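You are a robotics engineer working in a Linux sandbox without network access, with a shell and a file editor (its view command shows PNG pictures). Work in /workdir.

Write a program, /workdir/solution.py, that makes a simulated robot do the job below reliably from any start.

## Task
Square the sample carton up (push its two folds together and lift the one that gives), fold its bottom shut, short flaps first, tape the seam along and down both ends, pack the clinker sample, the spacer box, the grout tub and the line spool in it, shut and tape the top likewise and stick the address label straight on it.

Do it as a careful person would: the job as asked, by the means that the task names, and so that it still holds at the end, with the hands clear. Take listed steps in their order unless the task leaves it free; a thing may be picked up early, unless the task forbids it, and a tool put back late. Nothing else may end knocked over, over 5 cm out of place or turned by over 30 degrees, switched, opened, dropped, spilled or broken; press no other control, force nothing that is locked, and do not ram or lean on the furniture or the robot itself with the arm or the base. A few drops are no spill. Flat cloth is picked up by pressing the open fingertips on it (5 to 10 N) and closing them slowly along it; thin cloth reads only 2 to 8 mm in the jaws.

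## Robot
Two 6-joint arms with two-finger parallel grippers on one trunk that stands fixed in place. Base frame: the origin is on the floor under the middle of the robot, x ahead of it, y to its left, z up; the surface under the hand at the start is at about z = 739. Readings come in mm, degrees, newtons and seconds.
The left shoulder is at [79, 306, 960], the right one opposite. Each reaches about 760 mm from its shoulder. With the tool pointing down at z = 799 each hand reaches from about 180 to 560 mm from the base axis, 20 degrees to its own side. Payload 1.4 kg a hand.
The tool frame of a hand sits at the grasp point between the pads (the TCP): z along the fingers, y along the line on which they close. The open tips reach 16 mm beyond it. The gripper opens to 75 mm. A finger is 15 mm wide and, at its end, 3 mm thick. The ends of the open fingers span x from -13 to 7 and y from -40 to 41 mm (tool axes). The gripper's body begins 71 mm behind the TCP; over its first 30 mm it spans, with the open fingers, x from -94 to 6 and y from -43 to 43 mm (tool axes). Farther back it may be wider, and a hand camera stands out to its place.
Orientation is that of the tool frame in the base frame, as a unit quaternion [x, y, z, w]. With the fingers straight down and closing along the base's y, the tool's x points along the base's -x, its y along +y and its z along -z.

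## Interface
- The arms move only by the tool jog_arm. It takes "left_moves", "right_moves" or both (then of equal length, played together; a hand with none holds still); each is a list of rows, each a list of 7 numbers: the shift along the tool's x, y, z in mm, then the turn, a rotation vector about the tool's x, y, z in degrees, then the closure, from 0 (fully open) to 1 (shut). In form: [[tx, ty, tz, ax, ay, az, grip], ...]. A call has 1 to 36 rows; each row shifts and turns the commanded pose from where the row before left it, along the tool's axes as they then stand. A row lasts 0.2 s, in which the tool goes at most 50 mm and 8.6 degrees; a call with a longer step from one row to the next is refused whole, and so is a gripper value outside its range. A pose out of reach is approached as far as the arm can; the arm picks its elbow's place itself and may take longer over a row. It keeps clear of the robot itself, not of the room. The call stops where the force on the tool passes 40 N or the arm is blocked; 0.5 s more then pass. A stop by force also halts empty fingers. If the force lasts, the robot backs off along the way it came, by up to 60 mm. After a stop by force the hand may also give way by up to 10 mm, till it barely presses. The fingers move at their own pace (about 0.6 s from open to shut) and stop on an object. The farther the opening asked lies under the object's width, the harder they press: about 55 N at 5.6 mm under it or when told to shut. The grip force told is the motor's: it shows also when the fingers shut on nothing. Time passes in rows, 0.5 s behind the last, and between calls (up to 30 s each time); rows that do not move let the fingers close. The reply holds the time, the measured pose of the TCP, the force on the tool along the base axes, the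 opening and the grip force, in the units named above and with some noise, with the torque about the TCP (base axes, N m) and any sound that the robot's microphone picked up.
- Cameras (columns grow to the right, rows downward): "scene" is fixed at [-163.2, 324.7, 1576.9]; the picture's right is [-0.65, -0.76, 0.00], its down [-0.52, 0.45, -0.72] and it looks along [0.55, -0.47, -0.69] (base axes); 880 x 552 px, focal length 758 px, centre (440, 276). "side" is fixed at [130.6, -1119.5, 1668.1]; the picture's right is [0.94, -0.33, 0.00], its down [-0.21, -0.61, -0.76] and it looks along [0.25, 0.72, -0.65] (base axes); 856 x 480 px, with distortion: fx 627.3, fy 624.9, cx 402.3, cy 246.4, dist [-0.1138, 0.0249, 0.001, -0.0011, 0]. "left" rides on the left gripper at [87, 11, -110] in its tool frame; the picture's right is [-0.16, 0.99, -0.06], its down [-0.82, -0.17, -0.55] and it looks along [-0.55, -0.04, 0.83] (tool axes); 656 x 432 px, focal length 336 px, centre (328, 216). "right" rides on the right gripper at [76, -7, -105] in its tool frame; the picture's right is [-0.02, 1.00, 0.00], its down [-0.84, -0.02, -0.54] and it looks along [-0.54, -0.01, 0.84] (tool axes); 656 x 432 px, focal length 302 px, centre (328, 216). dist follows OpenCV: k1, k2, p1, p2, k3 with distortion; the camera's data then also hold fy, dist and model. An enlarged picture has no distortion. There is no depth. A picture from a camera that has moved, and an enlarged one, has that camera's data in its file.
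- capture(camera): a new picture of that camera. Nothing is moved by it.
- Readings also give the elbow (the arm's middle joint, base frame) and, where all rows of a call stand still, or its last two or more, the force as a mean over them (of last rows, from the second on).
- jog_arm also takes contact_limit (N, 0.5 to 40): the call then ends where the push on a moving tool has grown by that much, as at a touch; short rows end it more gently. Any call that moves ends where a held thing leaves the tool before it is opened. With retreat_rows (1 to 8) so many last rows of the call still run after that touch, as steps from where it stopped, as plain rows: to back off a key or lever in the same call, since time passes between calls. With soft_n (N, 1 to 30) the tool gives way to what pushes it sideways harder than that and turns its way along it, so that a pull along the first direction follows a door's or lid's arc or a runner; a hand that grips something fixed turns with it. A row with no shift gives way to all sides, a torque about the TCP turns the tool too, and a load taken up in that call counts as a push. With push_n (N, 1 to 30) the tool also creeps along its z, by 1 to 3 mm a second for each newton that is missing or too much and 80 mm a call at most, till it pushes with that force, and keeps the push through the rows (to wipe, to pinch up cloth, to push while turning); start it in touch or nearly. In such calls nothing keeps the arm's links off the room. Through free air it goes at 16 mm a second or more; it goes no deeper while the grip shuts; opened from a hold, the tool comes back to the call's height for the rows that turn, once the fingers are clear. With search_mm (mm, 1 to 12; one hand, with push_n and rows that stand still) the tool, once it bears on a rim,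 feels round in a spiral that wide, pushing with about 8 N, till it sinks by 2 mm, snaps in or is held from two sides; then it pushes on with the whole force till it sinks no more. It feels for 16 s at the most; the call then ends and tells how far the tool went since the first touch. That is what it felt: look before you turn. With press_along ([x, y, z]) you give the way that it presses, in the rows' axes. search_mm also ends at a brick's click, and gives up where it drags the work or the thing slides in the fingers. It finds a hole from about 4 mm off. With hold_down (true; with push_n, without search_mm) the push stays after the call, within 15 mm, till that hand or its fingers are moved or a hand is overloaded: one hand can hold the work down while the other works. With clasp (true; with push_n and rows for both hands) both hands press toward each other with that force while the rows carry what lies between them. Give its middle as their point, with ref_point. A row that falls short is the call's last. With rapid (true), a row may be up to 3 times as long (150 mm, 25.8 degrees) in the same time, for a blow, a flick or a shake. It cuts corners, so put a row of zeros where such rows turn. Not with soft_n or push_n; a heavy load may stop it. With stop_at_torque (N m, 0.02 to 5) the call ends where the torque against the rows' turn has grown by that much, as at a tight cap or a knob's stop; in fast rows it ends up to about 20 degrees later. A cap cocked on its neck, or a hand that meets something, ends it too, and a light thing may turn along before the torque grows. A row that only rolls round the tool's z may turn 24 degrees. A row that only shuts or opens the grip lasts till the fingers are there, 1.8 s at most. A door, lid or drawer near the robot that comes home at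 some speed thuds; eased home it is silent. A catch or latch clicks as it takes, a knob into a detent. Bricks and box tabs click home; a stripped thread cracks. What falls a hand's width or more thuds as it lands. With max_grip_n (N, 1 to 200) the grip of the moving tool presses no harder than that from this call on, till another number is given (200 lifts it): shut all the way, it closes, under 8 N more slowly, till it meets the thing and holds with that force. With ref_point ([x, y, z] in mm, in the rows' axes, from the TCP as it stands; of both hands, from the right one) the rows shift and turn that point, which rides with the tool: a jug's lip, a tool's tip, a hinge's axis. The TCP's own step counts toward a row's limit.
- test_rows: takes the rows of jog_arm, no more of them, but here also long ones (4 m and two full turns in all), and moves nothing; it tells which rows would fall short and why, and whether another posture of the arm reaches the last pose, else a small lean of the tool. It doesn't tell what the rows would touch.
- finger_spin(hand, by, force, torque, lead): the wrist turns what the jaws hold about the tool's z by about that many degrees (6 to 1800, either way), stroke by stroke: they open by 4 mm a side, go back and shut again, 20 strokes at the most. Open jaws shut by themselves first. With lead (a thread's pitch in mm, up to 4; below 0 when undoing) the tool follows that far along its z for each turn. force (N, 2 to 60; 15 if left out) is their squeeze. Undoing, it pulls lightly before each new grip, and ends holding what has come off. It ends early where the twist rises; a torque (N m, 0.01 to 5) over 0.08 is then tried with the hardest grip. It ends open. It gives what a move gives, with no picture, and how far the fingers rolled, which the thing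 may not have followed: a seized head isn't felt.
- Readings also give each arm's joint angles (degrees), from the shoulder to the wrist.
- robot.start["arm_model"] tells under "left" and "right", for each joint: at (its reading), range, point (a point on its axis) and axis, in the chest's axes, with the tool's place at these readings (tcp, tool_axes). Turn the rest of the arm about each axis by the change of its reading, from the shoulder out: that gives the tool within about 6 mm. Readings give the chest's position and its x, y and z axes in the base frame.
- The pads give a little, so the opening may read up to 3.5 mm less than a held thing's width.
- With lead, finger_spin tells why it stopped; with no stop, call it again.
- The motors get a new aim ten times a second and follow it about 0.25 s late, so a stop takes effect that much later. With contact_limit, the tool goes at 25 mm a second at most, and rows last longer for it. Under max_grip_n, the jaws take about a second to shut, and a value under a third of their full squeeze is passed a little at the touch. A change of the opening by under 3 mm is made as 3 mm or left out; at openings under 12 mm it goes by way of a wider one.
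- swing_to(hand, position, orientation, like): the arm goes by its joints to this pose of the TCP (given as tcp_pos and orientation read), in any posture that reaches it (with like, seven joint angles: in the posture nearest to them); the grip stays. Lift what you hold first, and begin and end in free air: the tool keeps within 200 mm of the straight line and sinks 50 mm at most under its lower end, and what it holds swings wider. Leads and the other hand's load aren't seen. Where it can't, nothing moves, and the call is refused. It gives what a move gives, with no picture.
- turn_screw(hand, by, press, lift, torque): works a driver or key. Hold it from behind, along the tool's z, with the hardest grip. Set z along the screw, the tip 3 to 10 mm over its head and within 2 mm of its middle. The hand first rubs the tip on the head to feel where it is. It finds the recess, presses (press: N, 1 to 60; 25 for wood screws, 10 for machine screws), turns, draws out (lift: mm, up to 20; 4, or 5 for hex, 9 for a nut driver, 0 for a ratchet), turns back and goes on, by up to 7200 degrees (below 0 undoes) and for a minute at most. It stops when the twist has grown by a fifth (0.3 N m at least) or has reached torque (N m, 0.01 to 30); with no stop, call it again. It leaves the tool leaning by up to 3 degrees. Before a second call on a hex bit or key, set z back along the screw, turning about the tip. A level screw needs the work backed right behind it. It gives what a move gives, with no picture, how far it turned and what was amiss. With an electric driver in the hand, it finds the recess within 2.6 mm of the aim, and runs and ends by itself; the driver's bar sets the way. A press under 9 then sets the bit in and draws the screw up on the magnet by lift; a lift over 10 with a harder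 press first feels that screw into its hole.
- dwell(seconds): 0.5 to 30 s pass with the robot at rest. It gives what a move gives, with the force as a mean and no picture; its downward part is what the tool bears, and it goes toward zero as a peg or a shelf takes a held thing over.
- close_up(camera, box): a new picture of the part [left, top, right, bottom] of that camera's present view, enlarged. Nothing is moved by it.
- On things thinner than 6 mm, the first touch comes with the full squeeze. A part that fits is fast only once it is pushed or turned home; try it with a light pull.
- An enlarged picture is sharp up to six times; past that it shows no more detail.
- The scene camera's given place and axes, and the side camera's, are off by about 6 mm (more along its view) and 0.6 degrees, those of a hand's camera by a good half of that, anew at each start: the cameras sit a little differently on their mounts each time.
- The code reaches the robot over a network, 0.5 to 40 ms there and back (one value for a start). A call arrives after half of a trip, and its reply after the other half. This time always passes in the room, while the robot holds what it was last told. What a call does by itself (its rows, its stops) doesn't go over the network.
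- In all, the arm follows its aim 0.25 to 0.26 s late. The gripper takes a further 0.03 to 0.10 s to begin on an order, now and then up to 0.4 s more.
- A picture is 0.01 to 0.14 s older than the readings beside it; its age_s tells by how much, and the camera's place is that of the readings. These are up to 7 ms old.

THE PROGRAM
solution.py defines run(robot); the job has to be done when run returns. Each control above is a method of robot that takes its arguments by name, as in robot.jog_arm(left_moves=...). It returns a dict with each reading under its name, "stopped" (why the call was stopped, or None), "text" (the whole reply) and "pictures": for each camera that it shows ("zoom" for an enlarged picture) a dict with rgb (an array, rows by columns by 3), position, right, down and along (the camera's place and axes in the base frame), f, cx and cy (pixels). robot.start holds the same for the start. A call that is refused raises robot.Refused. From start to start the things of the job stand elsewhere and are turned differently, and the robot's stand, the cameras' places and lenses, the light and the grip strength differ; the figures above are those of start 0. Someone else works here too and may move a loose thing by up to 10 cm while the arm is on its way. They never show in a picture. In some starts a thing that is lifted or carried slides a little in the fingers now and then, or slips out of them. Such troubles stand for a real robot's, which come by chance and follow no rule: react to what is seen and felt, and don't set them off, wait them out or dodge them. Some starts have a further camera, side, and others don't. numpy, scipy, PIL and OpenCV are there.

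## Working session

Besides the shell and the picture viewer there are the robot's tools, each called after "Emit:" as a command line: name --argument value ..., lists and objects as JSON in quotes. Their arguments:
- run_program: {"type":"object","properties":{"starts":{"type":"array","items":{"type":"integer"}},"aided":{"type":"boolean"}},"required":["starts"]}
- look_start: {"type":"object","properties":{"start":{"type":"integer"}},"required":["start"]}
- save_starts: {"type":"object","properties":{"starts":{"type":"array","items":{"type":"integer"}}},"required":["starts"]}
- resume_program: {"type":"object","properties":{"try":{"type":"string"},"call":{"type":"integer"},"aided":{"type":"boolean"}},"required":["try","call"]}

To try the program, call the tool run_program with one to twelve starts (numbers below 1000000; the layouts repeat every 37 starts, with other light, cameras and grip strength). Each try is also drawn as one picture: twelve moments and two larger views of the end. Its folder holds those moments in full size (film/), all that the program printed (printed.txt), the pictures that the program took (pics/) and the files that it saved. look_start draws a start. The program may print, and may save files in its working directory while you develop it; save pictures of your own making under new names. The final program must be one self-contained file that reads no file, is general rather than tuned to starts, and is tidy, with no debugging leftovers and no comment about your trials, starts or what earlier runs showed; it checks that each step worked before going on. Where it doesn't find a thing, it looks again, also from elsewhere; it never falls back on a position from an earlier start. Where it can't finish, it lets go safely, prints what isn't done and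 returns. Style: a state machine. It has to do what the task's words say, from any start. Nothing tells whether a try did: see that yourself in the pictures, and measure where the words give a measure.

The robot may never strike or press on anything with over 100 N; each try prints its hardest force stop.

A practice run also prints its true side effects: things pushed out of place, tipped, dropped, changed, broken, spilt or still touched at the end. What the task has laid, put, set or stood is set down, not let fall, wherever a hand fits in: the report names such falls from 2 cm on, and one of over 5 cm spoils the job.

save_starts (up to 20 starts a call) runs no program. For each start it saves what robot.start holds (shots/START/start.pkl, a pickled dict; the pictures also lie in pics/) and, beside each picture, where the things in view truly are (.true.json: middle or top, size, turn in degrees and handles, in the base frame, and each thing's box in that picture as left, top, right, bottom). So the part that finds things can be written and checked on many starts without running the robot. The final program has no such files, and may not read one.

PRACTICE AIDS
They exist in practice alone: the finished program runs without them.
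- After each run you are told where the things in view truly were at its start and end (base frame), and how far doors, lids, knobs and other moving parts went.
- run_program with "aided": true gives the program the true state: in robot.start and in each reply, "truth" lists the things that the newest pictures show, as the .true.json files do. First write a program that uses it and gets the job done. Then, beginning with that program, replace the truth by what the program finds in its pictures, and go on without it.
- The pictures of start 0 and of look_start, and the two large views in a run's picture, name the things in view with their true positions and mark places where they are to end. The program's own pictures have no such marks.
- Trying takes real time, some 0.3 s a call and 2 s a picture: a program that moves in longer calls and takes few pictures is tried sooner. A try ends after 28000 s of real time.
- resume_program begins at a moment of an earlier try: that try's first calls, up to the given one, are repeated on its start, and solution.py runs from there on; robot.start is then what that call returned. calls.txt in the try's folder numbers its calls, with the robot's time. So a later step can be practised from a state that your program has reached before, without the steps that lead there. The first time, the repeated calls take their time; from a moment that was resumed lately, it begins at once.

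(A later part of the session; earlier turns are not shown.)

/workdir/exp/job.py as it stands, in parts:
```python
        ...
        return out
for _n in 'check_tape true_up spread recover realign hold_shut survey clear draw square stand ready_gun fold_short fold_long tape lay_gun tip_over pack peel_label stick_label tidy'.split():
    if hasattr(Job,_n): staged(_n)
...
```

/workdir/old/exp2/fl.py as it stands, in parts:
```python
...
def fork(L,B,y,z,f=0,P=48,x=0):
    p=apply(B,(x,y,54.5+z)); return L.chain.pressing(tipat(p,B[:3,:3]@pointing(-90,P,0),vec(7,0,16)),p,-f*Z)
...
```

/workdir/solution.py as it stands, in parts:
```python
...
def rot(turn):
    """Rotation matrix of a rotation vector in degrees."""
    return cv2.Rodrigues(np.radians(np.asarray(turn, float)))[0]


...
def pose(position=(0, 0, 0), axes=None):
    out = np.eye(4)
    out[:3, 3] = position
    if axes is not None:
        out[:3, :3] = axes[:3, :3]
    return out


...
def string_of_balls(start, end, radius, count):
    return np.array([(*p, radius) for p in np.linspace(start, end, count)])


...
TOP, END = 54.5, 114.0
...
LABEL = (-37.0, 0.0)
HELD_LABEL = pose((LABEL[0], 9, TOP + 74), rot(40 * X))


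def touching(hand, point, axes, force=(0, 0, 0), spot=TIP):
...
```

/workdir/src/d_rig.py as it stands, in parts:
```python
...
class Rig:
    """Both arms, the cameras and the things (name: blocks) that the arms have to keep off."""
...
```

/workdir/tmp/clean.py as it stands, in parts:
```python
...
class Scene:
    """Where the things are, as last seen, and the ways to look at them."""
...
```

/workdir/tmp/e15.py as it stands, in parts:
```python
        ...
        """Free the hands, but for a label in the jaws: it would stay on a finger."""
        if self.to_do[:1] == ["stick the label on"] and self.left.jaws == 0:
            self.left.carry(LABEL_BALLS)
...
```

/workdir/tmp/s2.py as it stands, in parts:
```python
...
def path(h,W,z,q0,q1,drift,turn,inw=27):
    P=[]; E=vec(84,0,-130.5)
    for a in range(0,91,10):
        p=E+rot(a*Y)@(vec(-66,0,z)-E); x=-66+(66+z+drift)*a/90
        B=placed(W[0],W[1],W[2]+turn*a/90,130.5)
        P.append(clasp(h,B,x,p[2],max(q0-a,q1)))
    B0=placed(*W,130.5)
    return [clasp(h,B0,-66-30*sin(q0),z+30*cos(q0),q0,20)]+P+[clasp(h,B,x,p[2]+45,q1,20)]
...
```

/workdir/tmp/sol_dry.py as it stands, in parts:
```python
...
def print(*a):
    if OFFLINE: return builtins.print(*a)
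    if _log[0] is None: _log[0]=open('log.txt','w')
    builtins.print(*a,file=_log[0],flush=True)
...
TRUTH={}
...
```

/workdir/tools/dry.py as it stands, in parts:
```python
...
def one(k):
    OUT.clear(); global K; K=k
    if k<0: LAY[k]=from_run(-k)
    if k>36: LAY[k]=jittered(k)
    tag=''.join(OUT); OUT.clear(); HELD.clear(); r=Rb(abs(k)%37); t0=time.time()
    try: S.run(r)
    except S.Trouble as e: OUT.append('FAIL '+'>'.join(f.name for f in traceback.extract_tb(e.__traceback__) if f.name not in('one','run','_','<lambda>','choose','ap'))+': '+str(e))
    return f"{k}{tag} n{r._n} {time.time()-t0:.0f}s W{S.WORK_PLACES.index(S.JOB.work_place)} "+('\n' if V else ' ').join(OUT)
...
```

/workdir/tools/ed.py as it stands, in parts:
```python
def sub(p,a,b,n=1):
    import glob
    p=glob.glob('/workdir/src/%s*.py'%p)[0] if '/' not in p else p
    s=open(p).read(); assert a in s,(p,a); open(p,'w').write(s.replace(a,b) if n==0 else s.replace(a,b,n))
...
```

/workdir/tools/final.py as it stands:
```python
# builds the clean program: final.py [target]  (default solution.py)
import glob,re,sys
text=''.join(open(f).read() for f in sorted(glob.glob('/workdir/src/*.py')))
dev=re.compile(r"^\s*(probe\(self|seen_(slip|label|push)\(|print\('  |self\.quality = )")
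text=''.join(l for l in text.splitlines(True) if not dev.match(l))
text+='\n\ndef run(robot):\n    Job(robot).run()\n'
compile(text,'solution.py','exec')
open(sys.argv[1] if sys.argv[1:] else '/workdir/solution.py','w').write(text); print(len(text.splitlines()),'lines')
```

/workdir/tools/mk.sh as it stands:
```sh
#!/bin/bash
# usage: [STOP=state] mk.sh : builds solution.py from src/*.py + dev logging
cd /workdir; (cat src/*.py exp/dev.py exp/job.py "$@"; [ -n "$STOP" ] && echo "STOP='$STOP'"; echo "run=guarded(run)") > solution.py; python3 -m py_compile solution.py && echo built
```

```bash
cd /workdir && export PYTHONWARNINGS=ignore && sed -i 's/if self.to_do\[:1\] == \["stick the label on"\] and self.left.jaws == 0:/if self.to_do and self.count(self.peel_label) and self.left.jaws == 0 and not len(self.left.load):/' tmp/e15.py && cat >> tmp/e15.py <<'E'
sub('h_','''HELD_LABEL = pose((LABEL[0], 9, TOP + 74), rot(40 * X))
''','''HELD_LABEL = pose((LABEL[0], 9, TOP + 74), rot(40 * X))
LABEL_BALLS = string_of_balls(30 * Z, 110 * Z, 35, 3)
''')
sub('exp/job.py',"stick_label tidy","stick_label dab_label tidy")
E
python3 tmp/e15.py && tools/mk.sh && cat tools/dry.py | cut -c1-200 | sed -n 20,80p
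```

```text
built
S.Rig.see=lambda *a:None; S.Rig.close_ups=lambda *a:[]
_grip=S.Hand.grip; _take=S.Porter.take; HELD={}
def take(self,t):
    name,hand=t[:2]
    HELD[hand.side]=S.handling(name,self.scene.places[name]).width; OUT.append(hand.side[0].upper()+':'+name.split()[-1][:3]+'/%d'%round(np.degrees(np.arcsin(abs(t.take[2,1]))))*int(name==S.GUN)); ret
S.Porter.take=take
_t=S.Hand.take
def t(self,r):
    _t(self,r)
    if getattr(self,'jaws',9)<1: self.width=HELD.get(self.side,3); HELD[self.side+'x']=1
    elif HELD.pop(self.side+'x',0): HELD.pop(self.side,0)
S.Hand.take=t
_ch=S.choose
def choose(options,score,purpose,enough=15.,least=-3.):
    b,top=S.best_of(options,score,enough)
    if top<min(enough,5): OUT.append('[%s %d]'%(purpose,top))
    if top<least: raise S.Trouble('no room')
    return b
S.choose=choose
_ap=S.Porter.approach
def ap(self,name,pl):
    t=_ap(self,name,pl)
    if t.margin<8: OUT.append('[%d]'%t.margin)
    return t
S.Porter.approach=ap
exec(open('/workdir/tools/dry_extra.py').read())
def from_run(d):
    import glob
    T=S.load(sorted(glob.glob('/workdir/runs/*_start%s/p*.pkl'%d))[0])['things']; P=dict(LAY[int(d)%37])
    for n,B in T.items():
        f=B[0].frame
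        if n in S.KINDS and n!=S.CARTON: P[n]=S.vec(*f[:2,3],S.heading(f[:3,0]),*({5:2*B[0].half[1:],6:2*B[0].half}.get(len(P[n]),())))
    f=T['bench'][0].frame@S.pose((-400,0,0)); P['edge']=(*f[:2,3],S.heading(f[:3,0])); return P
def jittered(k):
    r=S.np.random.default_rng(k); P={n:S.np.array(p,float) for n,p in LAY[k%37].items()}; g=r.uniform(-8,8,2)
    for n,p in P.items(): p[:2]+=g; p[3:]*=r.uniform(.97,1.04)
    if r.random()<.5:
        n=r.choice([*S.LOADS,S.GUN,S.CARTON,S.CARTON])
        for _ in range(50):
            a=r.uniform(0,360); p=P[n].copy(); p[:2]+=r.uniform(30,100)*S.vec(S.cos(a),S.sin(a)); o=S.outline(S.KINDS[n].shape(*p)); x=S.carried(S.inverse(S.placed(*P['edge'])),o)[:,0]
            if 5<x.min() and x.max()<370 and S.block_clearance(o*(1,1,0,1)+(0,0,3,0),[b for m in P if m in S.KINDS and m!=n for b in S.KINDS[m].shape(*P[m])])>6: OUT.append('{%s%s}'%(n[:5],S.I(p[:2]-P
    return P
def one(k):
    OUT.clear(); global K; K=k
    if k<0: LAY[k]=from_run(-k)
    if k>36: LAY[k]=jittered(k)
    tag=''.join(OUT); OUT.clear(); HELD.clear(); r=Rb(abs(k)%37); t0=time.time()
    try: S.run(r)
    except S.Trouble as e: OUT.append('FAIL '+'>'.join(f.name for f in traceback.extract_tb(e.__traceback__) if f.name not in('one','run','_','<lambda>','choose','ap'))+': '+str(e))
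    return f"{k}{tag} n{r._n} {time.time()-t0:.0f}s W{S.WORK_PLACES.index(S.JOB.work_place)} "+('\n' if V else ' ').join(OUT)
if __name__=='__main__':
    ks=[int(a) for a in sys.argv[1:] if a!='-v'] or range(37)
    for o in (Pool(2).imap(one,ks) if len(ks)>1 else map(one,ks)): print(o)
```

```bash
cd /workdir && export PYTHONWARNINGS=ignore && grep -n "label" tools/dry_extra.py | cut -c1-200; cat > tmp/ijl.py <<'E'
import sys,os; sys.path[:0]=['/workdir/tools','/workdir']
a=sys.argv[1:]; sys.argv=sys.argv[:1]
import dry,time,traceback; from dry import S
CHILD=[False]; old=S.Rig.move; ON=[False]
S.Scene.label_shows=lambda s:ON[0]
def move(self,paths,**k):
    out=old(self,paths,**k); job=S.JOB
    if not job.to_do or 'label' not in job.to_do[0]: return out
    dry.HELD['left']=0
    if job.left.jaws==0: job.left.width=0
    if job.left.jaws==15: ON[0]=True
    if CHILD[0]: return out
    sys.stdout.flush()
    if os.fork(): os.wait(); return out
    CHILD[0]=True; where='>'.join(f.name for f in traceback.extract_stack() if f.name not in('one','run','_','<lambda>','move','<module>','ap','take'))
    st=job.recover; seq=[]
    try:
        while 'label' in job.to_do[0] and len(seq)<12:
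            job.history.append((job.to_do[0],st)); seq.append(st.__name__); st=st()
    except BaseException as e: seq.append('FAIL '+repr(e)[:80])
    print(' ',where,'->',*[s for s in seq if s not in('recover','decide')],flush=True); os._exit(0)
S.Rig.move=move
for k in a: ON[0]=False; print(dry.one(int(k))[:200],flush=True)
E
(timeout 500 python3 -u tmp/ijl.py 25 > tmp/o1.txt 2>&1 & timeout 500 python3 -u tmp/ijl.py 30 > tmp/o2.txt 2>&1; wait); cat tmp/o1.txt; grep -c . tmp/o2.txt; grep "FAIL\|^30" tmp/o2.txt
```

```text
42:S.Scene.label_shows=lambda s:True; S.Scene.label_place=lambda s,*a:(*S.LABEL,0)
  peel_label>look>travel -> peel_label stick_label dab_label
  peel_label>look -> peel_label stick_label dab_label
  peel_label>reach>travel -> peel_label stick_label dab_label
  peel_label>reach -> peel_label stick_label dab_label
  peel_label>grip -> stick_label dab_label
  peel_label -> stick_label dab_label
  stick_label>travel -> stick_label dab_label
  stick_label -> stick_label dab_label
  stick_label>reach>travel -> stick_label dab_label
  stick_label>reach -> stick_label dab_label
  stick_label -> stick_label dab_label
  stick_label -> dab_label
  stick_label>leave -> dab_label
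  stick_label>watch>travel -> dab_label
  stick_label -> dab_label
  dab_label -> dab_label
  dab_label -> dab_label
  dab_label -> dab_label
  dab_label -> dab_label
  dab_label -> dab_label
  dab_label -> dab_label
  dab_label>inspect>watch_with_both>watch>travel -> dab_label
  dab_label>inspect>watch_with_both>watch>travel -> dab_label
  dab_label>inspect -> dab_label
25 n551 102s W1 (2 -5 9) L:spo sq 0/35/-12 0/16/-12 R:gun/0 R:gun/0 R:tub [6] R:spo [1] R:sam L:box [2] R:box R:gun/0 R:gun/0
25
30 n569 110s W2 (-57 7 -32) L:sam sq 25/48/-36 0/16/-24 R:gun/0 R:gun/0 R:tub R:spo L:sam [4] R:sam L:box [5] R:box R:gun/0 R:gun/0
```

```bash
cd /workdir && python3 tools/final.py && grep -c "probe\|seen_\|TRUTH" solution.py; python3 -m py_compile solution.py && diff old/clean_123.py solution.py; cp solution.py old/clean_124.py; rm -rf old/src_124; cp -r src old/src_124; ls runs | tail -3
```

```text
2714 lines
0
1146a1147
> LABEL_BALLS = string_of_balls(30 * Z, 110 * Z, 35, 3)
2067c2068,2069
<             return self.stick_label if len(self.left.load) else self.peel_label
---
>             laid = self.count(self.stick_label) and self.scene.label_shows()
>             return self.stick_label if len(self.left.load) else self.dab_label if laid else self.peel_label
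2088a2091,2093
>         """Free the hands, but for a label in the jaws: it would stay on a finger."""
>         if self.to_do and self.count(self.peel_label) and self.left.jaws == 0 and not len(self.left.load):
>             self.left.carry(LABEL_BALLS)
2642,2643c2647,2651
<         left.grip(0, hold=3)
<         left.carry(string_of_balls(30 * Z, 110 * Z, 35, 3))
---
>         try:
>             left.grip(0, hold=3)
>         except Trouble:
>             left.grip(0, hold=3)    # a stop by force halts the fingers, and the label may stick to one already
>         left.carry(LABEL_BALLS)
2648c2656
<         """Lay the label beside the seam, hold it down while the left hand draws out, and dab it on."""
---
>         """Lay the label beside the seam, and hold it down while the left hand draws out."""
2656a2665
>             left.grip(26)
2662,2665c2671
<         axes = choose((pointing(yaw, pitch, roll) for pitch in (20, 35) for yaw in (50, 0, 90) for roll in (50, 0, -50)),
<                       lambda axes: right.margin(whole(pressing(right, box, LABEL, axes, 0)), self.rig.obstacles("backdrop", CARTON), 0),
<                       "press the label")
<         press = pressing(right, box, (LABEL[0], -20), axes, 12)
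---
>         press = pressing(right, box, (LABEL[0], -20), self.label_finger(), 12)
2673,2674c2679,2694
<         for y in range(-50, 51, 20):
<             right.move(*whole(pressing(right, box, (LABEL[0], y), axes, 6)), step=14)
---
>         return self.dab_label
> 
>     def label_finger(self):
>         """The axes with which the right hand presses on the label."""
>         right, box, blocks = self.right, self.scene.carton.frame, self.rig.obstacles("backdrop", CARTON)
>         return choose((pointing(yaw, pitch, roll) for pitch in (20, 35) for yaw in (50, 0, 90) for roll in (50, 0, -50)),
>                       lambda axes: right.margin(whole(pressing(right, box, LABEL, axes, 0)), blocks, 0), "press the label")
> 
>     def dab_label(self):
>         """Dab the label on from end to end, and see that it lies straight."""
>         right, box, axes = self.right, self.scene.carton.frame, self.label_finger()
>         dabs = [whole(pressing(right, box, (LABEL[0], y), axes, 6)) for y in range(-50, 51, 20)]
>         if right.jaws > 0:
>             right.travel(dabs[0][0], 0)
>         for dab in dabs:
>             right.move(*dab, step=14)
123_start328
123_start329
123_start350
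```

Emit:
run_program --starts '[321,330,331,332,333,334,335,336,337,338,339,340]'

```text
start 321: the program ran to its end; ended at 1863 s after 1488 calls; force stops 0; side effects: none; picture: runs/124_start321/film.png
truly, at the start (base frame, mm): sample carton middle [423.0, -55.0, 737.0], turned -79.0 degrees; clinker sample middle [263.0, 152.0, 748.0], turned 60.0 degrees; sample carton inside top [379.0, -64.0, 819.0], turned -79.0 degrees; spacer box middle [350.0, 330.0, 753.0], turned 122.0 degrees; grout tub middle [431.0, 251.0, 755.0], turned 27.0 degrees; line spool middle [434.0, 102.0, 754.0], turned 155.0 degrees; address label middle [530.0, 189.0, 811.0], turned -85.0 degrees; sample carton left bottom flap middle [332.0, -42.0, 744.0], turned to 0.0 degrees (shut 90.0, open 0.0); sample carton front bottom flap middle [334.0, -73.0, 737.0], turned to 0.0 degrees (shut 90.0, open 0.0); sample carton left wall middle [417.0, -26.0, 744.0], turned to 2.0 degrees (shut 90.0, open 0.0); sample carton back bottom flap middle [364.0, -230.0, 747.0], turned to 0.0 degrees (shut 90.0, open 0.0); sample carton right bottom flap middle [374.0, -258.0, 740.0], turned to -0.0 degrees (shut 90.0, open 0.0); sample carton back wall middle [454.0, -212.0, 747.0], turned to 178.0 degrees (shut 90.0, open 0.0); sample carton left top flap middle [503.0, -9.0, 744.0], turned to 0.0 degrees (shut 90.0, open 0.0); sample carton front top flap middle [513.0, -38.0, 737.0], turned to 0.0 degrees (shut 90.0, open 0.0); sample carton right wall middle [460.0, -242.0, 740.0], turned to 2.0 degrees (shut 90.0, open 0.0)
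truly, at the end (base frame, mm): sample carton middle [558.0, -152.0, 788.0], turned -53.0 degrees; clinker sample middle [454.0, -198.0, 755.0], turned 122.0 degrees; sample carton inside top [492.0, -201.0, 743.0], turned -53.0 degrees; spacer box middle [525.0, -186.0, 759.0], turned -54.0 degrees; grout tub middle [529.0, -262.0, 762.0], turned -71.0 degrees; line spool middle [480.0, -119.0, 761.0], turned -109.0 degrees; address label middle [457.0, -223.0, 841.0], turned -144.0 degrees; crayon pack middle [465.0, 399.0, 746.0], turned 24.0 degrees; red tape gun middle [472.0, -485.0, 764.0], turned 36.0 degrees; sample carton back wall middle [424.0, -246.0, 788.0], turned to 88.4 degrees (shut 90.0, open 0.0); spare tape roll middle [511.0, -640.0, 760.0], turned -85.0 degrees; sample carton back top flap middle [457.0, -222.0, 838.0], turned to 90.2 degrees (shut 90.0, open 0.0); label feeder middle [556.0, 191.0, 773.0], turned -85.0 degrees; sample carton right top flap middle [535.0, -255.0, 835.0], turned to 89.9 degrees (shut 90.0, open 0.0); sample carton back bottom flap middle [457.0, -222.0, 737.0], turned to 90.0 degrees (shut 90.0, open 0.0); sample carton right wall middle [558.0, -289.0, 788.0], turned to 91.6 degrees (shut 90.0, open 0.0)
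truly, parts that move: sample carton left bottom flap turns from 90 (shut) to 0 (open) degrees: 0 at the start, -0.3 to 127.8 on the way, 89.7 at the end; sample carton front bottom flap turns from 90 (shut) to 0 (open) degrees: 0 at the start, -21 to 90.3 on the way, 90 at the end; sample carton left wall turns from 90 (shut) to 0 (open) degrees: 2 at the start, 2 to 135 on the way, 91.6 at the end; sample carton back bottom flap turns from 90 (shut) to 0 (open) degrees: 0 at the start, -20.4 to 90.3 on the way, 90 at the end; sample carton right bottom flap turns from 90 (shut) to 0 (open) degrees: -0 at the start, -0 to 125.9 on the way, 89.7 at the end; sample carton back wall turns from 90 (shut) to 0 (open) degrees: 178 at the start, 45 to 178 on the way, 88.4 at the end; sample carton left top flap turns from 90 (shut) to 0 (open) degrees: 0 at the start, -1.8 to 120.8 on the way, 89.9 at the end; sample carton front top flap turns from 90 (shut) to 0 (open) degrees: 0 at the start, -20 to 90.3 on the way, 90.2 at the end
Trouble in trying to square the carton up: the right fingertip slid down the wall
The carton is packed, taped and labelled.

start 330: the program ran to its end; ended at 1696 s after 1417 calls; force stops 0; side effects: none; picture: runs/124_start330/film.png
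truly, at the start (base frame, mm): sample carton middle [462.0, -249.0, 744.0], turned -92.0 degrees; clinker sample middle [288.0, -31.0, 755.0], turned -83.0 degrees; sample carton inside top [417.0, -248.0, 825.0], turned -92.0 degrees; spacer box middle [376.0, 32.0, 758.0], turned -161.0 degrees; grout tub middle [412.0, -58.0, 761.0], turned -76.0 degrees; line spool middle [386.0, 130.0, 760.0], turned 62.0 degrees; address label middle [524.0, -17.0, 817.0], turned -86.0 degrees; sample carton left bottom flap middle [376.0, -216.0, 750.0], turned to 0.0 degrees (shut 90.0, open 0.0); sample carton front bottom flap middle [371.0, -246.0, 744.0], turned to 0.0 degrees (shut 90.0, open 0.0); sample carton left wall middle [463.0, -219.0, 750.0], turned to 2.0 degrees (shut 90.0, open 0.0); sample carton back bottom flap middle [365.0, -406.0, 753.0], turned to 0.0 degrees (shut 90.0, open 0.0); sample carton back wall middle [456.0, -409.0, 753.0], turned to 178.0 degrees (shut 90.0, open 0.0); sample carton left top flap middle [551.0, -223.0, 750.0], turned to 0.0 degrees (shut 90.0, open 0.0); sample carton front top flap middle [553.0, -253.0, 744.0], turned to 0.0 degrees (shut 90.0, open 0.0); sample carton back top flap middle [547.0, -413.0, 753.0], turned to 0.0 degrees (shut 90.0, open 0.0); crayon pack middle [458.0, 232.0, 754.0], turned 10.0 degrees
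truly, at the end (base frame, mm): sample carton middle [519.0, -208.0, 794.0], turned -58.0 degrees; clinker sample middle [412.0, -242.0, 762.0], turned -60.0 degrees; sample carton inside top [450.0, -251.0, 750.0], turned -58.0 degrees; spacer box middle [485.0, -233.0, 765.0], turned -59.0 degrees; grout tub middle [477.0, -318.0, 768.0], turned -30.0 degrees; line spool middle [444.0, -164.0, 767.0], turned 153.0 degrees; address label middle [413.0, -265.0, 847.0], turned -148.0 degrees; sample carton back wall middle [376.0, -288.0, 794.0], turned to 87.8 degrees (shut 90.0, open 0.0); sample carton back top flap middle [411.0, -267.0, 845.0], turned to 90.2 degrees (shut 90.0, open 0.0); crayon pack middle [458.0, 232.0, 754.0], turned 10.0 degrees; red tape gun middle [457.0, -610.0, 771.0], turned 27.0 degrees; sample carton right top flap middle [486.0, -308.0, 841.0], turned to 89.9 degrees (shut 90.0, open 0.0); sample carton right wall middle [506.0, -343.0, 794.0], turned to 92.2 degrees (shut 90.0, open 0.0); sample carton back bottom flap middle [411.0, -267.0, 744.0], turned to 90.0 degrees (shut 90.0, open 0.0); sample carton left top flap middle [409.0, -188.0, 841.0], turned to 89.9 degrees (shut 90.0, open 0.0); sample carton front top flap middle [485.0, -229.0, 845.0], turned to 90.2 degrees (shut 90.0, open 0.0)
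truly, parts that move: sample carton left bottom flap turns from 90 (shut) to 0 (open) degrees: 0 at the start, 0 to 128.2 on the way, 89.7 at the end; sample carton front bottom flap turns from 90 (shut) to 0 (open) degrees: 0 at the start, -21.1 to 90.3 on the way, 90 at the end; sample carton left wall turns from 90 (shut) to 0 (open) degrees: 2 at the start, 2 to 135 on the way, 92.2 at the end; sample carton back bottom flap turns from 90 (shut) to 0 (open) degrees: 0 at the start, -20.8 to 90.3 on the way, 90 at the end; sample carton back wall turns from 90 (shut) to 0 (open) degrees: 178 at the start, 45 to 178 on the way, 87.8 at the end; sample carton left top flap turns from 90 (shut) to 0 (open) degrees: 0 at the start, 0 to 123 on the way, 89.9 at the end; sample carton front top flap turns from 90 (shut) to 0 (open) degrees: 0 at the start, -20.6 to 90.3 on the way, 90.2 at the end; sample carton back top flap turns from 90 (shut) to 0 (open) degrees: 0 at the start, -21.2 to 90.3 on the way, 90.2 at the end
The carton is packed, taped and labelled.

start 331: the program ran to its end; ended at 1647 s after 1395 calls; force stops 0; side effects: none; picture: runs/124_start331/film.png
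truly, at the start (base frame, mm): sample carton middle [397.0, -108.0, 746.0], turned -84.0 degrees; clinker sample middle [309.0, 151.0, 756.0], turned 9.0 degrees; sample carton inside top [352.0, -113.0, 828.0], turned -84.0 degrees; spacer box middle [418.0, 105.0, 760.0], turned -89.0 degrees; grout tub middle [296.0, 76.0, 762.0], turned 74.0 degrees; line spool middle [286.0, 245.0, 762.0], turned -99.0 degrees; address label middle [562.0, 129.0, 819.0], turned -90.0 degrees; sample carton left bottom flap middle [307.0, -87.0, 753.0], turned to 0.0 degrees (shut 90.0, open 0.0); sample carton front bottom flap middle [306.0, -117.0, 746.0], turned to 0.0 degrees (shut 90.0, open 0.0); sample carton left wall middle [394.0, -78.0, 753.0], turned to 2.0 degrees (shut 90.0, open 0.0); sample carton back bottom flap middle [322.0, -277.0, 755.0], turned to 0.0 degrees (shut 90.0, open 0.0); sample carton left top flap middle [481.0, -70.0, 753.0], turned to 0.0 degrees (shut 90.0, open 0.0); label feeder middle [588.0, 129.0, 782.0], turned -90.0 degrees; sample carton right bottom flap middle [329.0, -306.0, 749.0], turned to -0.0 degrees (shut 90.0, open 0.0); sample carton back wall middle [413.0, -267.0, 755.0], turned to 178.0 degrees (shut 90.0, open 0.0); sample carton front top flap middle [488.0, -99.0, 746.0], turned to 0.0 degrees (shut 90.0, open 0.0)
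truly, at the end (base frame, mm): sample carton middle [545.0, -172.0, 796.0], turned -55.0 degrees; clinker sample middle [442.0, -215.0, 763.0], turned 122.0 degrees; sample carton inside top [478.0, -219.0, 752.0], turned -55.0 degrees; spacer box middle [512.0, -199.0, 767.0], turned -54.0 degrees; grout tub middle [506.0, -283.0, 769.0], turned -101.0 degrees; line spool middle [470.0, -136.0, 770.0], turned -81.0 degrees; address label middle [443.0, -243.0, 849.0], turned -146.0 degrees; red tape gun middle [453.0, -534.0, 773.0], turned 44.0 degrees; crayon pack middle [496.0, 340.0, 754.0], turned 11.0 degrees; sample carton back wall middle [409.0, -263.0, 796.0], turned to 88.7 degrees (shut 90.0, open 0.0); sample carton back top flap middle [442.0, -240.0, 847.0], turned to 90.2 degrees (shut 90.0, open 0.0); spare tape roll middle [471.0, -695.0, 769.0], turned -90.0 degrees; sample carton right top flap middle [519.0, -276.0, 843.0], turned to 89.9 degrees (shut 90.0, open 0.0); sample carton back bottom flap middle [442.0, -240.0, 746.0], turned to 90.0 degrees (shut 90.0, open 0.0); sample carton right wall middle [541.0, -310.0, 796.0], turned to 91.3 degrees (shut 90.0, open 0.0); sample carton left top flap middle [435.0, -160.0, 843.0], turned to 89.9 degrees (shut 90.0, open 0.0)
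truly, parts that move: sample carton left bottom flap turns from 90 (shut) to 0 (open) degrees: 0 at the start, -0.9 to 126.4 on the way, 89.7 at the end; sample carton front bottom flap turns from 90 (shut) to 0 (open) degrees: 0 at the start, -21.6 to 90.3 on the way, 90 at the end; sample carton left wall turns from 90 (shut) to 0 (open) degrees: 2 at the start, 2 to 135 on the way, 91.3 at the end; sample carton back bottom flap turns from 90 (shut) to 0 (open) degrees: 0 at the start, -20.5 to 90.3 on the way, 90 at the end; sample carton left top flap turns from 90 (shut) to 0 (open) degrees: 0 at the start, -2 to 121.4 on the way, 89.9 at the end; sample carton right bottom flap turns from 90 (shut) to 0 (open) degrees: -0 at the start, -0 to 126.2 on the way, 89.7 at the end; sample carton back wall turns from 90 (shut) to 0 (open) degrees: 178 at the start, 45 to 178 on the way, 88.7 at the end; sample carton front top flap turns from 90 (shut) to 0 (open) degrees: 0 at the start, -19.8 to 90.3 on the way, 90.2 at the end
The carton is packed, taped and labelled.

start 332: the program ran to its end; ended at 1875 s after 1593 calls; force stops 0; side effects: none; picture: runs/124_start332/film.png
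truly, at the start (base frame, mm): clinker sample middle [391.0, 38.0, 746.0], turned -137.0 degrees; sample carton inside top [409.0, -232.0, 818.0], turned -87.0 degrees; spacer box middle [485.0, 0.0, 751.0], turned -88.0 degrees; grout tub middle [397.0, 191.0, 752.0], turned 133.0 degrees; line spool middle [513.0, 118.0, 753.0], turned 117.0 degrees; address label middle [609.0, 68.0, 809.0], turned -99.0 degrees; sample carton left bottom flap middle [365.0, -204.0, 743.0], turned to 0.0 degrees (shut 90.0, open 0.0); sample carton front bottom flap middle [363.0, -234.0, 736.0], turned to 0.0 degrees (shut 90.0, open 0.0); sample carton left wall middle [452.0, -199.0, 743.0], turned to 2.0 degrees (shut 90.0, open 0.0); sample carton back bottom flap middle [372.0, -394.0, 746.0], turned to 0.0 degrees (shut 90.0, open 0.0); sample carton left top flap middle [539.0, -194.0, 743.0], turned to 0.0 degrees (shut 90.0, open 0.0); sample carton front top flap middle [545.0, -224.0, 736.0], turned to 0.0 degrees (shut 90.0, open 0.0); sample carton right bottom flap middle [378.0, -424.0, 739.0], turned to -0.0 degrees (shut 90.0, open 0.0); sample carton back wall middle [463.0, -389.0, 746.0], turned to 178.0 degrees (shut 90.0, open 0.0); crayon pack middle [551.0, 246.0, 746.0], turned 14.0 degrees; sample carton right wall middle [465.0, -419.0, 739.0], turned to 2.0 degrees (shut 90.0, open 0.0)
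truly, at the end (base frame, mm): sample carton middle [547.0, -181.0, 787.0], turned -56.0 degrees; clinker sample middle [440.0, -216.0, 753.0], turned -59.0 degrees; sample carton inside top [479.0, -226.0, 742.0], turned -56.0 degrees; spacer box middle [508.0, -200.0, 758.0], turned 123.0 degrees; grout tub middle [507.0, -287.0, 759.0], turned -45.0 degrees; line spool middle [468.0, -137.0, 760.0], turned -165.0 degrees; address label middle [441.0, -247.0, 839.0], turned -146.0 degrees; sample carton back wall middle [408.0, -266.0, 787.0], turned to 87.7 degrees (shut 90.0, open 0.0); sample carton back top flap middle [442.0, -244.0, 837.0], turned to 90.2 degrees (shut 90.0, open 0.0); crayon pack middle [551.0, 246.0, 746.0], turned 14.0 degrees; sample carton right top flap middle [519.0, -282.0, 834.0], turned to 89.9 degrees (shut 90.0, open 0.0); sample carton back bottom flap middle [442.0, -244.0, 736.0], turned to 90.0 degrees (shut 90.0, open 0.0); sample carton right wall middle [540.0, -316.0, 787.0], turned to 92.3 degrees (shut 90.0, open 0.0); red tape gun middle [539.0, -633.0, 763.0], turned 40.0 degrees; sample carton left top flap middle [437.0, -165.0, 834.0], turned to 89.9 degrees (shut 90.0, open 0.0); sample carton right bottom flap middle [519.0, -282.0, 740.0], turned to 89.7 degrees (shut 90.0, open 0.0)
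truly, parts that move: sample carton left bottom flap turns from 90 (shut) to 0 (open) degrees: 0 at the start, -0.1 to 126 on the way, 89.7 at the end; sample carton front bottom flap turns from 90 (shut) to 0 (open) degrees: 0 at the start, -21.5 to 90.3 on the way, 90 at the end; sample carton left wall turns from 90 (shut) to 0 (open) degrees: 2 at the start, 2 to 135 on the way, 92.3 at the end; sample carton back bottom flap turns from 90 (shut) to 0 (open) degrees: 0 at the start, -20.6 to 90.3 on the way, 90 at the end; sample carton left top flap turns from 90 (shut) to 0 (open) degrees: 0 at the start, -0.5 to 120.5 on the way, 89.9 at the end; sample carton front top flap turns from 90 (shut) to 0 (open) degrees: 0 at the start, -20.4 to 90.3 on the way, 90.2 at the end; sample carton right bottom flap turns from 90 (shut) to 0 (open) degrees: -0 at the start, -0 to 125.3 on the way, 89.7 at the end; sample carton back wall turns from 90 (shut) to 0 (open) degrees: 178 at the start, 45 to 178 on the way, 87.7 at the end
Trouble in trying to pack the grout tub: the right hand did not get the grout tub
The carton is packed, taped and labelled.

start 333: the program ran to its end; ended at 1662 s after 1394 calls; force stops 0; side effects: none; picture: runs/124_start333/film.png
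truly, at the start (base frame, mm): sample carton middle [371.0, -266.0, 741.0], turned -67.0 degrees; clinker sample middle [297.0, 3.0, 752.0], turned -118.0 degrees; sample carton inside top [330.0, -283.0, 823.0], turned -67.0 degrees; spacer box middle [438.0, -25.0, 756.0], turned 131.0 degrees; grout tub middle [436.0, 98.0, 757.0], turned 67.0 degrees; line spool middle [345.0, 128.0, 758.0], turned 23.0 degrees; address label middle [547.0, 17.0, 815.0], turned -89.0 degrees; sample carton left bottom flap middle [279.0, -272.0, 748.0], turned to 0.0 degrees (shut 90.0, open 0.0); sample carton front bottom flap middle [287.0, -301.0, 741.0], turned to 0.0 degrees (shut 90.0, open 0.0); sample carton left wall middle [359.0, -238.0, 748.0], turned to 2.0 degrees (shut 90.0, open 0.0); sample carton back bottom flap middle [348.0, -449.0, 751.0], turned to 0.0 degrees (shut 90.0, open 0.0); sample carton back wall middle [432.0, -414.0, 751.0], turned to 178.0 degrees (shut 90.0, open 0.0); crayon pack middle [484.0, 227.0, 750.0], turned -27.0 degrees; sample carton right bottom flap middle [363.0, -475.0, 744.0], turned to -0.0 degrees (shut 90.0, open 0.0); sample carton right wall middle [444.0, -442.0, 744.0], turned to 2.0 degrees (shut 90.0, open 0.0); sample carton left top flap middle [440.0, -205.0, 748.0], turned to 0.0 degrees (shut 90.0, open 0.0)
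truly, at the end (base frame, mm): sample carton middle [552.0, -192.0, 792.0], turned -57.0 degrees; clinker sample middle [443.0, -228.0, 759.0], turned -58.0 degrees; sample carton inside top [483.0, -236.0, 747.0], turned -57.0 degrees; spacer box middle [520.0, -218.0, 761.0], turned 122.0 degrees; grout tub middle [509.0, -299.0, 764.0], turned 10.0 degrees; line spool middle [473.0, -147.0, 765.0], turned 117.0 degrees; address label middle [447.0, -255.0, 844.0], turned -148.0 degrees; crayon pack middle [484.0, 227.0, 750.0], turned -27.0 degrees; sample carton back wall middle [411.0, -275.0, 792.0], turned to 87.9 degrees (shut 90.0, open 0.0); sample carton back top flap middle [445.0, -253.0, 842.0], turned to 90.2 degrees (shut 90.0, open 0.0); red tape gun middle [503.0, -611.0, 768.0], turned 52.0 degrees; sample carton right top flap middle [521.0, -293.0, 839.0], turned to 89.9 degrees (shut 90.0, open 0.0); sample carton back bottom flap middle [445.0, -253.0, 741.0], turned to 90.0 degrees (shut 90.0, open 0.0); sample carton right wall middle [541.0, -328.0, 792.0], turned to 92.1 degrees (shut 90.0, open 0.0); sample carton left top flap middle [442.0, -175.0, 839.0], turned to 89.9 degrees (shut 90.0, open 0.0); sample carton right bottom flap middle [521.0, -293.0, 745.0], turned to 89.7 degrees (shut 90.0, open 0.0)
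truly, parts that move: sample carton left bottom flap turns from 90 (shut) to 0 (open) degrees: 0 at the start, -0.2 to 126.7 on the way, 89.7 at the end; sample carton front bottom flap turns from 90 (shut) to 0 (open) degrees: 0 at the start, -21.5 to 90.3 on the way, 90 at the end; sample carton left wall turns from 90 (shut) to 0 (open) degrees: 2 at the start, 2 to 135 on the way, 92.1 at the end; sample carton back bottom flap turns from 90 (shut) to 0 (open) degrees: 0 at the start, -20.3 to 90.3 on the way, 90 at the end; sample carton back wall turns from 90 (shut) to 0 (open) degrees: 178 at the start, 45 to 178 on the way, 87.9 at the end; sample carton right bottom flap turns from 90 (shut) to 0 (open) degrees: -0 at the start, -0.4 to 126.1 on the way, 89.7 at the end; sample carton right wall turns from 90 (shut) to 0 (open) degrees: 2 at the start, 2 to 135 on the way, 92.1 at the end; sample carton left top flap turns from 90 (shut) to 0 (open) degrees: 0 at the start, 0 to 123.9 on the way, 89.9 at the end
The carton is packed, taped and labelled.

start 334: the program ran to its end; ended at 1874 s after 1656 calls; force stops 2, the hardest at 40 N; side effects: none; picture: runs/124_start334/film.png
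truly, at the start (base frame, mm): sample carton middle [503.0, -77.0, 737.0], turned -63.0 degrees; clinker sample middle [403.0, 163.0, 748.0], turned 91.0 degrees; sample carton inside top [463.0, -97.0, 819.0], turned -63.0 degrees; spacer box middle [503.0, 113.0, 753.0], turned -76.0 degrees; grout tub middle [470.0, 234.0, 756.0], turned 104.0 degrees; line spool middle [352.0, 319.0, 753.0], turned -140.0 degrees; address label middle [578.0, 221.0, 811.0], turned -94.0 degrees; sample carton left bottom flap middle [411.0, -90.0, 744.0], turned to 0.0 degrees (shut 90.0, open 0.0); sample carton front bottom flap middle [421.0, -118.0, 737.0], turned to 0.0 degrees (shut 90.0, open 0.0); sample carton left wall middle [489.0, -51.0, 744.0], turned to 2.0 degrees (shut 90.0, open 0.0); sample carton back bottom flap middle [492.0, -261.0, 747.0], turned to 0.0 degrees (shut 90.0, open 0.0); sample carton left top flap middle [567.0, -12.0, 744.0], turned to 0.0 degrees (shut 90.0, open 0.0); sample carton right bottom flap middle [509.0, -287.0, 740.0], turned to -0.0 degrees (shut 90.0, open 0.0); sample carton front top flap middle [584.0, -37.0, 737.0], turned to 0.0 degrees (shut 90.0, open 0.0); sample carton back wall middle [574.0, -221.0, 747.0], turned to 178.0 degrees (shut 90.0, open 0.0); sample carton right wall middle [587.0, -248.0, 740.0], turned to 2.0 degrees (shut 90.0, open 0.0)
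truly, at the end (base frame, mm): sample carton middle [548.0, -152.0, 788.0], turned -53.0 degrees; clinker sample middle [450.0, -195.0, 755.0], turned -55.0 degrees; sample carton inside top [483.0, -201.0, 743.0], turned -53.0 degrees; spacer box middle [517.0, -182.0, 760.0], turned -54.0 degrees; grout tub middle [515.0, -268.0, 763.0], turned 20.0 degrees; address label middle [449.0, -226.0, 840.0], turned -144.0 degrees; crayon pack middle [547.0, 402.0, 746.0], turned 23.0 degrees; sample carton back wall middle [415.0, -246.0, 788.0], turned to 88.2 degrees (shut 90.0, open 0.0); sample carton back top flap middle [447.0, -222.0, 838.0], turned to 90.2 degrees (shut 90.0, open 0.0); sample carton right top flap middle [526.0, -255.0, 835.0], turned to 89.9 degrees (shut 90.0, open 0.0); sample carton back bottom flap middle [447.0, -222.0, 737.0], turned to 90.0 degrees (shut 90.0, open 0.0); red tape gun middle [558.0, -411.0, 764.0], turned 0.0 degrees; sample carton right wall middle [549.0, -288.0, 788.0], turned to 91.8 degrees (shut 90.0, open 0.0); label feeder middle [603.0, 219.0, 773.0], turned -94.0 degrees; sample carton left top flap middle [437.0, -143.0, 835.0], turned to 89.9 degrees (shut 90.0, open 0.0)
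truly, parts that move: sample carton left bottom flap turns from 90 (shut) to 0 (open) degrees: 0 at the start, -1.5 to 128 on the way, 89.7 at the end; sample carton front bottom flap turns from 90 (shut) to 0 (open) degrees: 0 at the start, -21.5 to 90.3 on the way, 90 at the end; sample carton left wall turns from 90 (shut) to 0 (open) degrees: 2 at the start, 2 to 135 on the way, 91.8 at the end; sample carton back bottom flap turns from 90 (shut) to 0 (open) degrees: 0 at the start, -21.1 to 90.3 on the way, 90 at the end; sample carton left top flap turns from 90 (shut) to 0 (open) degrees: 0 at the start, -1.9 to 124 on the way, 89.9 at the end; sample carton right bottom flap turns from 90 (shut) to 0 (open) degrees: -0 at the start, -0 to 125.7 on the way, 89.7 at the end; sample carton front top flap turns from 90 (shut) to 0 (open) degrees: 0 at the start, -20.8 to 90.3 on the way, 90.2 at the end; sample carton back wall turns from 90 (shut) to 0 (open) degrees: 178 at the start, 45 to 178 on the way, 88.2 at the end
Trouble in trying to square the carton up: stopped in row 2 (left hand): the force on the tool passed its limit at 40 N (the readings are from after the stop); the commanded pose is now the measured one
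Trouble in trying to square the carton up: stopped in row 2 (left hand): the force on the tool passed its limit at 40 N (the readings are from after the stop); the commanded pose is now the measured one
The carton is packed, taped and labelled.

start 335: the program ran to its end; ended at 1711 s after 1400 calls; force stops 0; side effects: none; picture: runs/124_start335/film.png
truly, at the start (base frame, mm): sample carton middle [464.0, -227.0, 736.0], turned -54.0 degrees; clinker sample middle [412.0, -7.0, 747.0], turned -177.0 degrees; sample carton inside top [428.0, -253.0, 818.0], turned -54.0 degrees; spacer box middle [496.0, 95.0, 751.0], turned -67.0 degrees; grout tub middle [356.0, 69.0, 754.0], turned 119.0 degrees; line spool middle [510.0, -17.0, 753.0], turned 60.0 degrees; address label middle [612.0, 21.0, 809.0], turned -78.0 degrees; sample carton left bottom flap middle [375.0, -254.0, 743.0], turned to 0.0 degrees (shut 90.0, open 0.0); sample carton front bottom flap middle [390.0, -281.0, 736.0], turned to 0.0 degrees (shut 90.0, open 0.0); sample carton left wall middle [446.0, -203.0, 743.0], turned to 2.0 degrees (shut 90.0, open 0.0); sample carton back bottom flap middle [484.0, -410.0, 746.0], turned to 0.0 degrees (shut 90.0, open 0.0); sample carton back wall middle [558.0, -356.0, 746.0], turned to 178.0 degrees (shut 90.0, open 0.0); sample carton right bottom flap middle [505.0, -432.0, 739.0], turned to -0.0 degrees (shut 90.0, open 0.0); sample carton left top flap middle [517.0, -151.0, 743.0], turned to 0.0 degrees (shut 90.0, open 0.0); sample carton front top flap middle [538.0, -173.0, 736.0], turned to 0.0 degrees (shut 90.0, open 0.0); sample carton right wall middle [576.0, -381.0, 739.0], turned to 2.0 degrees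 (shut 90.0, open 0.0)
truly, at the end (base frame, mm): sample carton middle [548.0, -182.0, 787.0], turned -56.0 degrees; clinker sample middle [444.0, -218.0, 754.0], turned -59.0 degrees; sample carton inside top [480.0, -228.0, 742.0], turned -56.0 degrees; spacer box middle [514.0, -206.0, 758.0], turned 123.0 degrees; grout tub middle [507.0, -297.0, 762.0], turned 77.0 degrees; line spool middle [471.0, -145.0, 761.0], turned 168.0 degrees; address label middle [447.0, -246.0, 839.0], turned -146.0 degrees; sample carton back wall middle [409.0, -267.0, 787.0], turned to 87.8 degrees (shut 90.0, open 0.0); sample carton back top flap middle [443.0, -245.0, 837.0], turned to 90.2 degrees (shut 90.0, open 0.0); crayon pack middle [550.0, 256.0, 745.0], turned -22.0 degrees; sample carton right top flap middle [519.0, -283.0, 833.0], turned to 89.9 degrees (shut 90.0, open 0.0); sample carton back bottom flap middle [443.0, -245.0, 736.0], turned to 90.0 degrees (shut 90.0, open 0.0); sample carton right wall middle [540.0, -318.0, 787.0], turned to 92.2 degrees (shut 90.0, open 0.0); sample carton left top flap middle [438.0, -166.0, 833.0], turned to 89.9 degrees (shut 90.0, open 0.0); sample carton front top flap middle [515.0, -205.0, 837.0], turned to 90.2 degrees (shut 90.0, open 0.0); red tape gun middle [572.0, -626.0, 763.0], turned 19.0 degrees
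truly, parts that move: sample carton left bottom flap turns from 90 (shut) to 0 (open) degrees: 0 at the start, -0.5 to 127.5 on the way, 89.7 at the end; sample carton front bottom flap turns from 90 (shut) to 0 (open) degrees: 0 at the start, -21.1 to 90.3 on the way, 90 at the end; sample carton left wall turns from 90 (shut) to 0 (open) degrees: 2 at the start, 2 to 135 on the way, 92.2 at the end; sample carton back bottom flap turns from 90 (shut) to 0 (open) degrees: 0 at the start, -21.1 to 90.3 on the way, 90 at the end; sample carton back wall turns from 90 (shut) to 0 (open) degrees: 178 at the start, 45 to 178 on the way, 87.8 at the end; sample carton right bottom flap turns from 90 (shut) to 0 (open) degrees: -0 at the start, -0.8 to 126.4 on the way, 89.7 at the end; sample carton left top flap turns from 90 (shut) to 0 (open) degrees: 0 at the start, -0.4 to 120.8 on the way, 89.9 at the end; sample carton front top flap turns from 90 (shut) to 0 (open) degrees: 0 at the start, -20.7 to 90.3 on the way, 90.2 at the end
The carton is packed, taped and labelled.

start 336: the program ran to its end; ended at 1635 s after 1363 calls; force stops 0; side effects: none; picture: runs/124_start336/film.png
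truly, at the start (base frame, mm): sample carton middle [474.0, -252.0, 750.0], turned -118.0 degrees; clinker sample middle [454.0, 81.0, 761.0], turned 70.0 degrees; sample carton inside top [434.0, -231.0, 832.0], turned -118.0 degrees; spacer box middle [511.0, -60.0, 766.0], turned -84.0 degrees; grout tub middle [432.0, 209.0, 767.0], turned -30.0 degrees; line spool middle [608.0, 90.0, 766.0], turned 172.0 degrees; address label middle [612.0, -35.0, 823.0], turned -92.0 degrees; sample carton front bottom flap middle [393.0, -209.0, 750.0], turned to 0.0 degrees (shut 90.0, open 0.0); sample carton left bottom flap middle [411.0, -184.0, 757.0], turned to 0.0 degrees (shut 90.0, open 0.0); sample carton back bottom flap middle [318.0, -350.0, 759.0], turned to 0.0 degrees (shut 90.0, open 0.0); sample carton left wall middle [488.0, -225.0, 757.0], turned to 2.0 degrees (shut 90.0, open 0.0); sample carton back wall middle [399.0, -393.0, 759.0], turned to 178.0 degrees (shut 90.0, open 0.0); sample carton left top flap middle [565.0, -266.0, 757.0], turned to 0.0 degrees (shut 90.0, open 0.0); sample carton front top flap middle [554.0, -294.0, 750.0], turned to 0.0 degrees (shut 90.0, open 0.0); sample carton back top flap middle [479.0, -436.0, 759.0], turned to 0.0 degrees (shut 90.0, open 0.0); label feeder middle [638.0, -35.0, 786.0], turned -92.0 degrees
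truly, at the end (base frame, mm): sample carton middle [541.0, -172.0, 801.0], turned -56.0 degrees; clinker sample middle [439.0, -214.0, 768.0], turned 124.0 degrees; sample carton inside top [473.0, -218.0, 756.0], turned -56.0 degrees; spacer box middle [510.0, -201.0, 773.0], turned -56.0 degrees; grout tub middle [503.0, -287.0, 775.0], turned -102.0 degrees; line spool middle [464.0, -135.0, 773.0], turned -95.0 degrees; address label middle [440.0, -239.0, 853.0], turned -146.0 degrees; red tape gun middle [415.0, -648.0, 777.0], turned 9.0 degrees; sample carton back wall middle [404.0, -262.0, 801.0], turned to 89.4 degrees (shut 90.0, open 0.0); sample carton back top flap middle [438.0, -239.0, 851.0], turned to 90.2 degrees (shut 90.0, open 0.0); sample carton right top flap middle [513.0, -276.0, 847.0], turned to 89.9 degrees (shut 90.0, open 0.0); sample carton back bottom flap middle [438.0, -239.0, 750.0], turned to 90.0 degrees (shut 90.0, open 0.0); sample carton right wall middle [535.0, -310.0, 801.0], turned to 90.6 degrees (shut 90.0, open 0.0); sample carton left top flap middle [432.0, -159.0, 847.0], turned to 89.9 degrees (shut 90.0, open 0.0); sample carton front top flap middle [507.0, -195.0, 851.0], turned to 90.2 degrees (shut 90.0, open 0.0); sample carton left wall middle [410.0, -125.0, 801.0], turned to 90.6 degrees (shut 90.0, open 0.0)
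truly, parts that move: sample carton front bottom flap turns from 90 (shut) to 0 (open) degrees: 0 at the start, -21.5 to 90.3 on the way, 90 at the end; sample carton left bottom flap turns from 90 (shut) to 0 (open) degrees: 0 at the start, -1 to 127.9 on the way, 89.7 at the end; sample carton back bottom flap turns from 90 (shut) to 0 (open) degrees: 0 at the start, -20.6 to 90.3 on the way, 90 at the end; sample carton left wall turns from 90 (shut) to 0 (open) degrees: 2 at the start, 2 to 135 on the way, 90.6 at the end; sample carton back wall turns from 90 (shut) to 0 (open) degrees: 178 at the start, 45 to 178 on the way, 89.4 at the end; sample carton left top flap turns from 90 (shut) to 0 (open) degrees: 0 at the start, -0.8 to 121.2 on the way, 89.9 at the end; sample carton front top flap turns from 90 (shut) to 0 (open) degrees: 0 at the start, -20.4 to 90.3 on the way, 90.2 at the end; sample carton back top flap turns from 90 (shut) to 0 (open) degrees: 0 at the start, -21.1 to 90.3 on the way, 90.2 at the end
The carton is packed, taped and labelled.

start 337: the program ran to its end; ended at 1744 s after 1502 calls; force stops 0; side effects: none; picture: runs/124_start337/film.png
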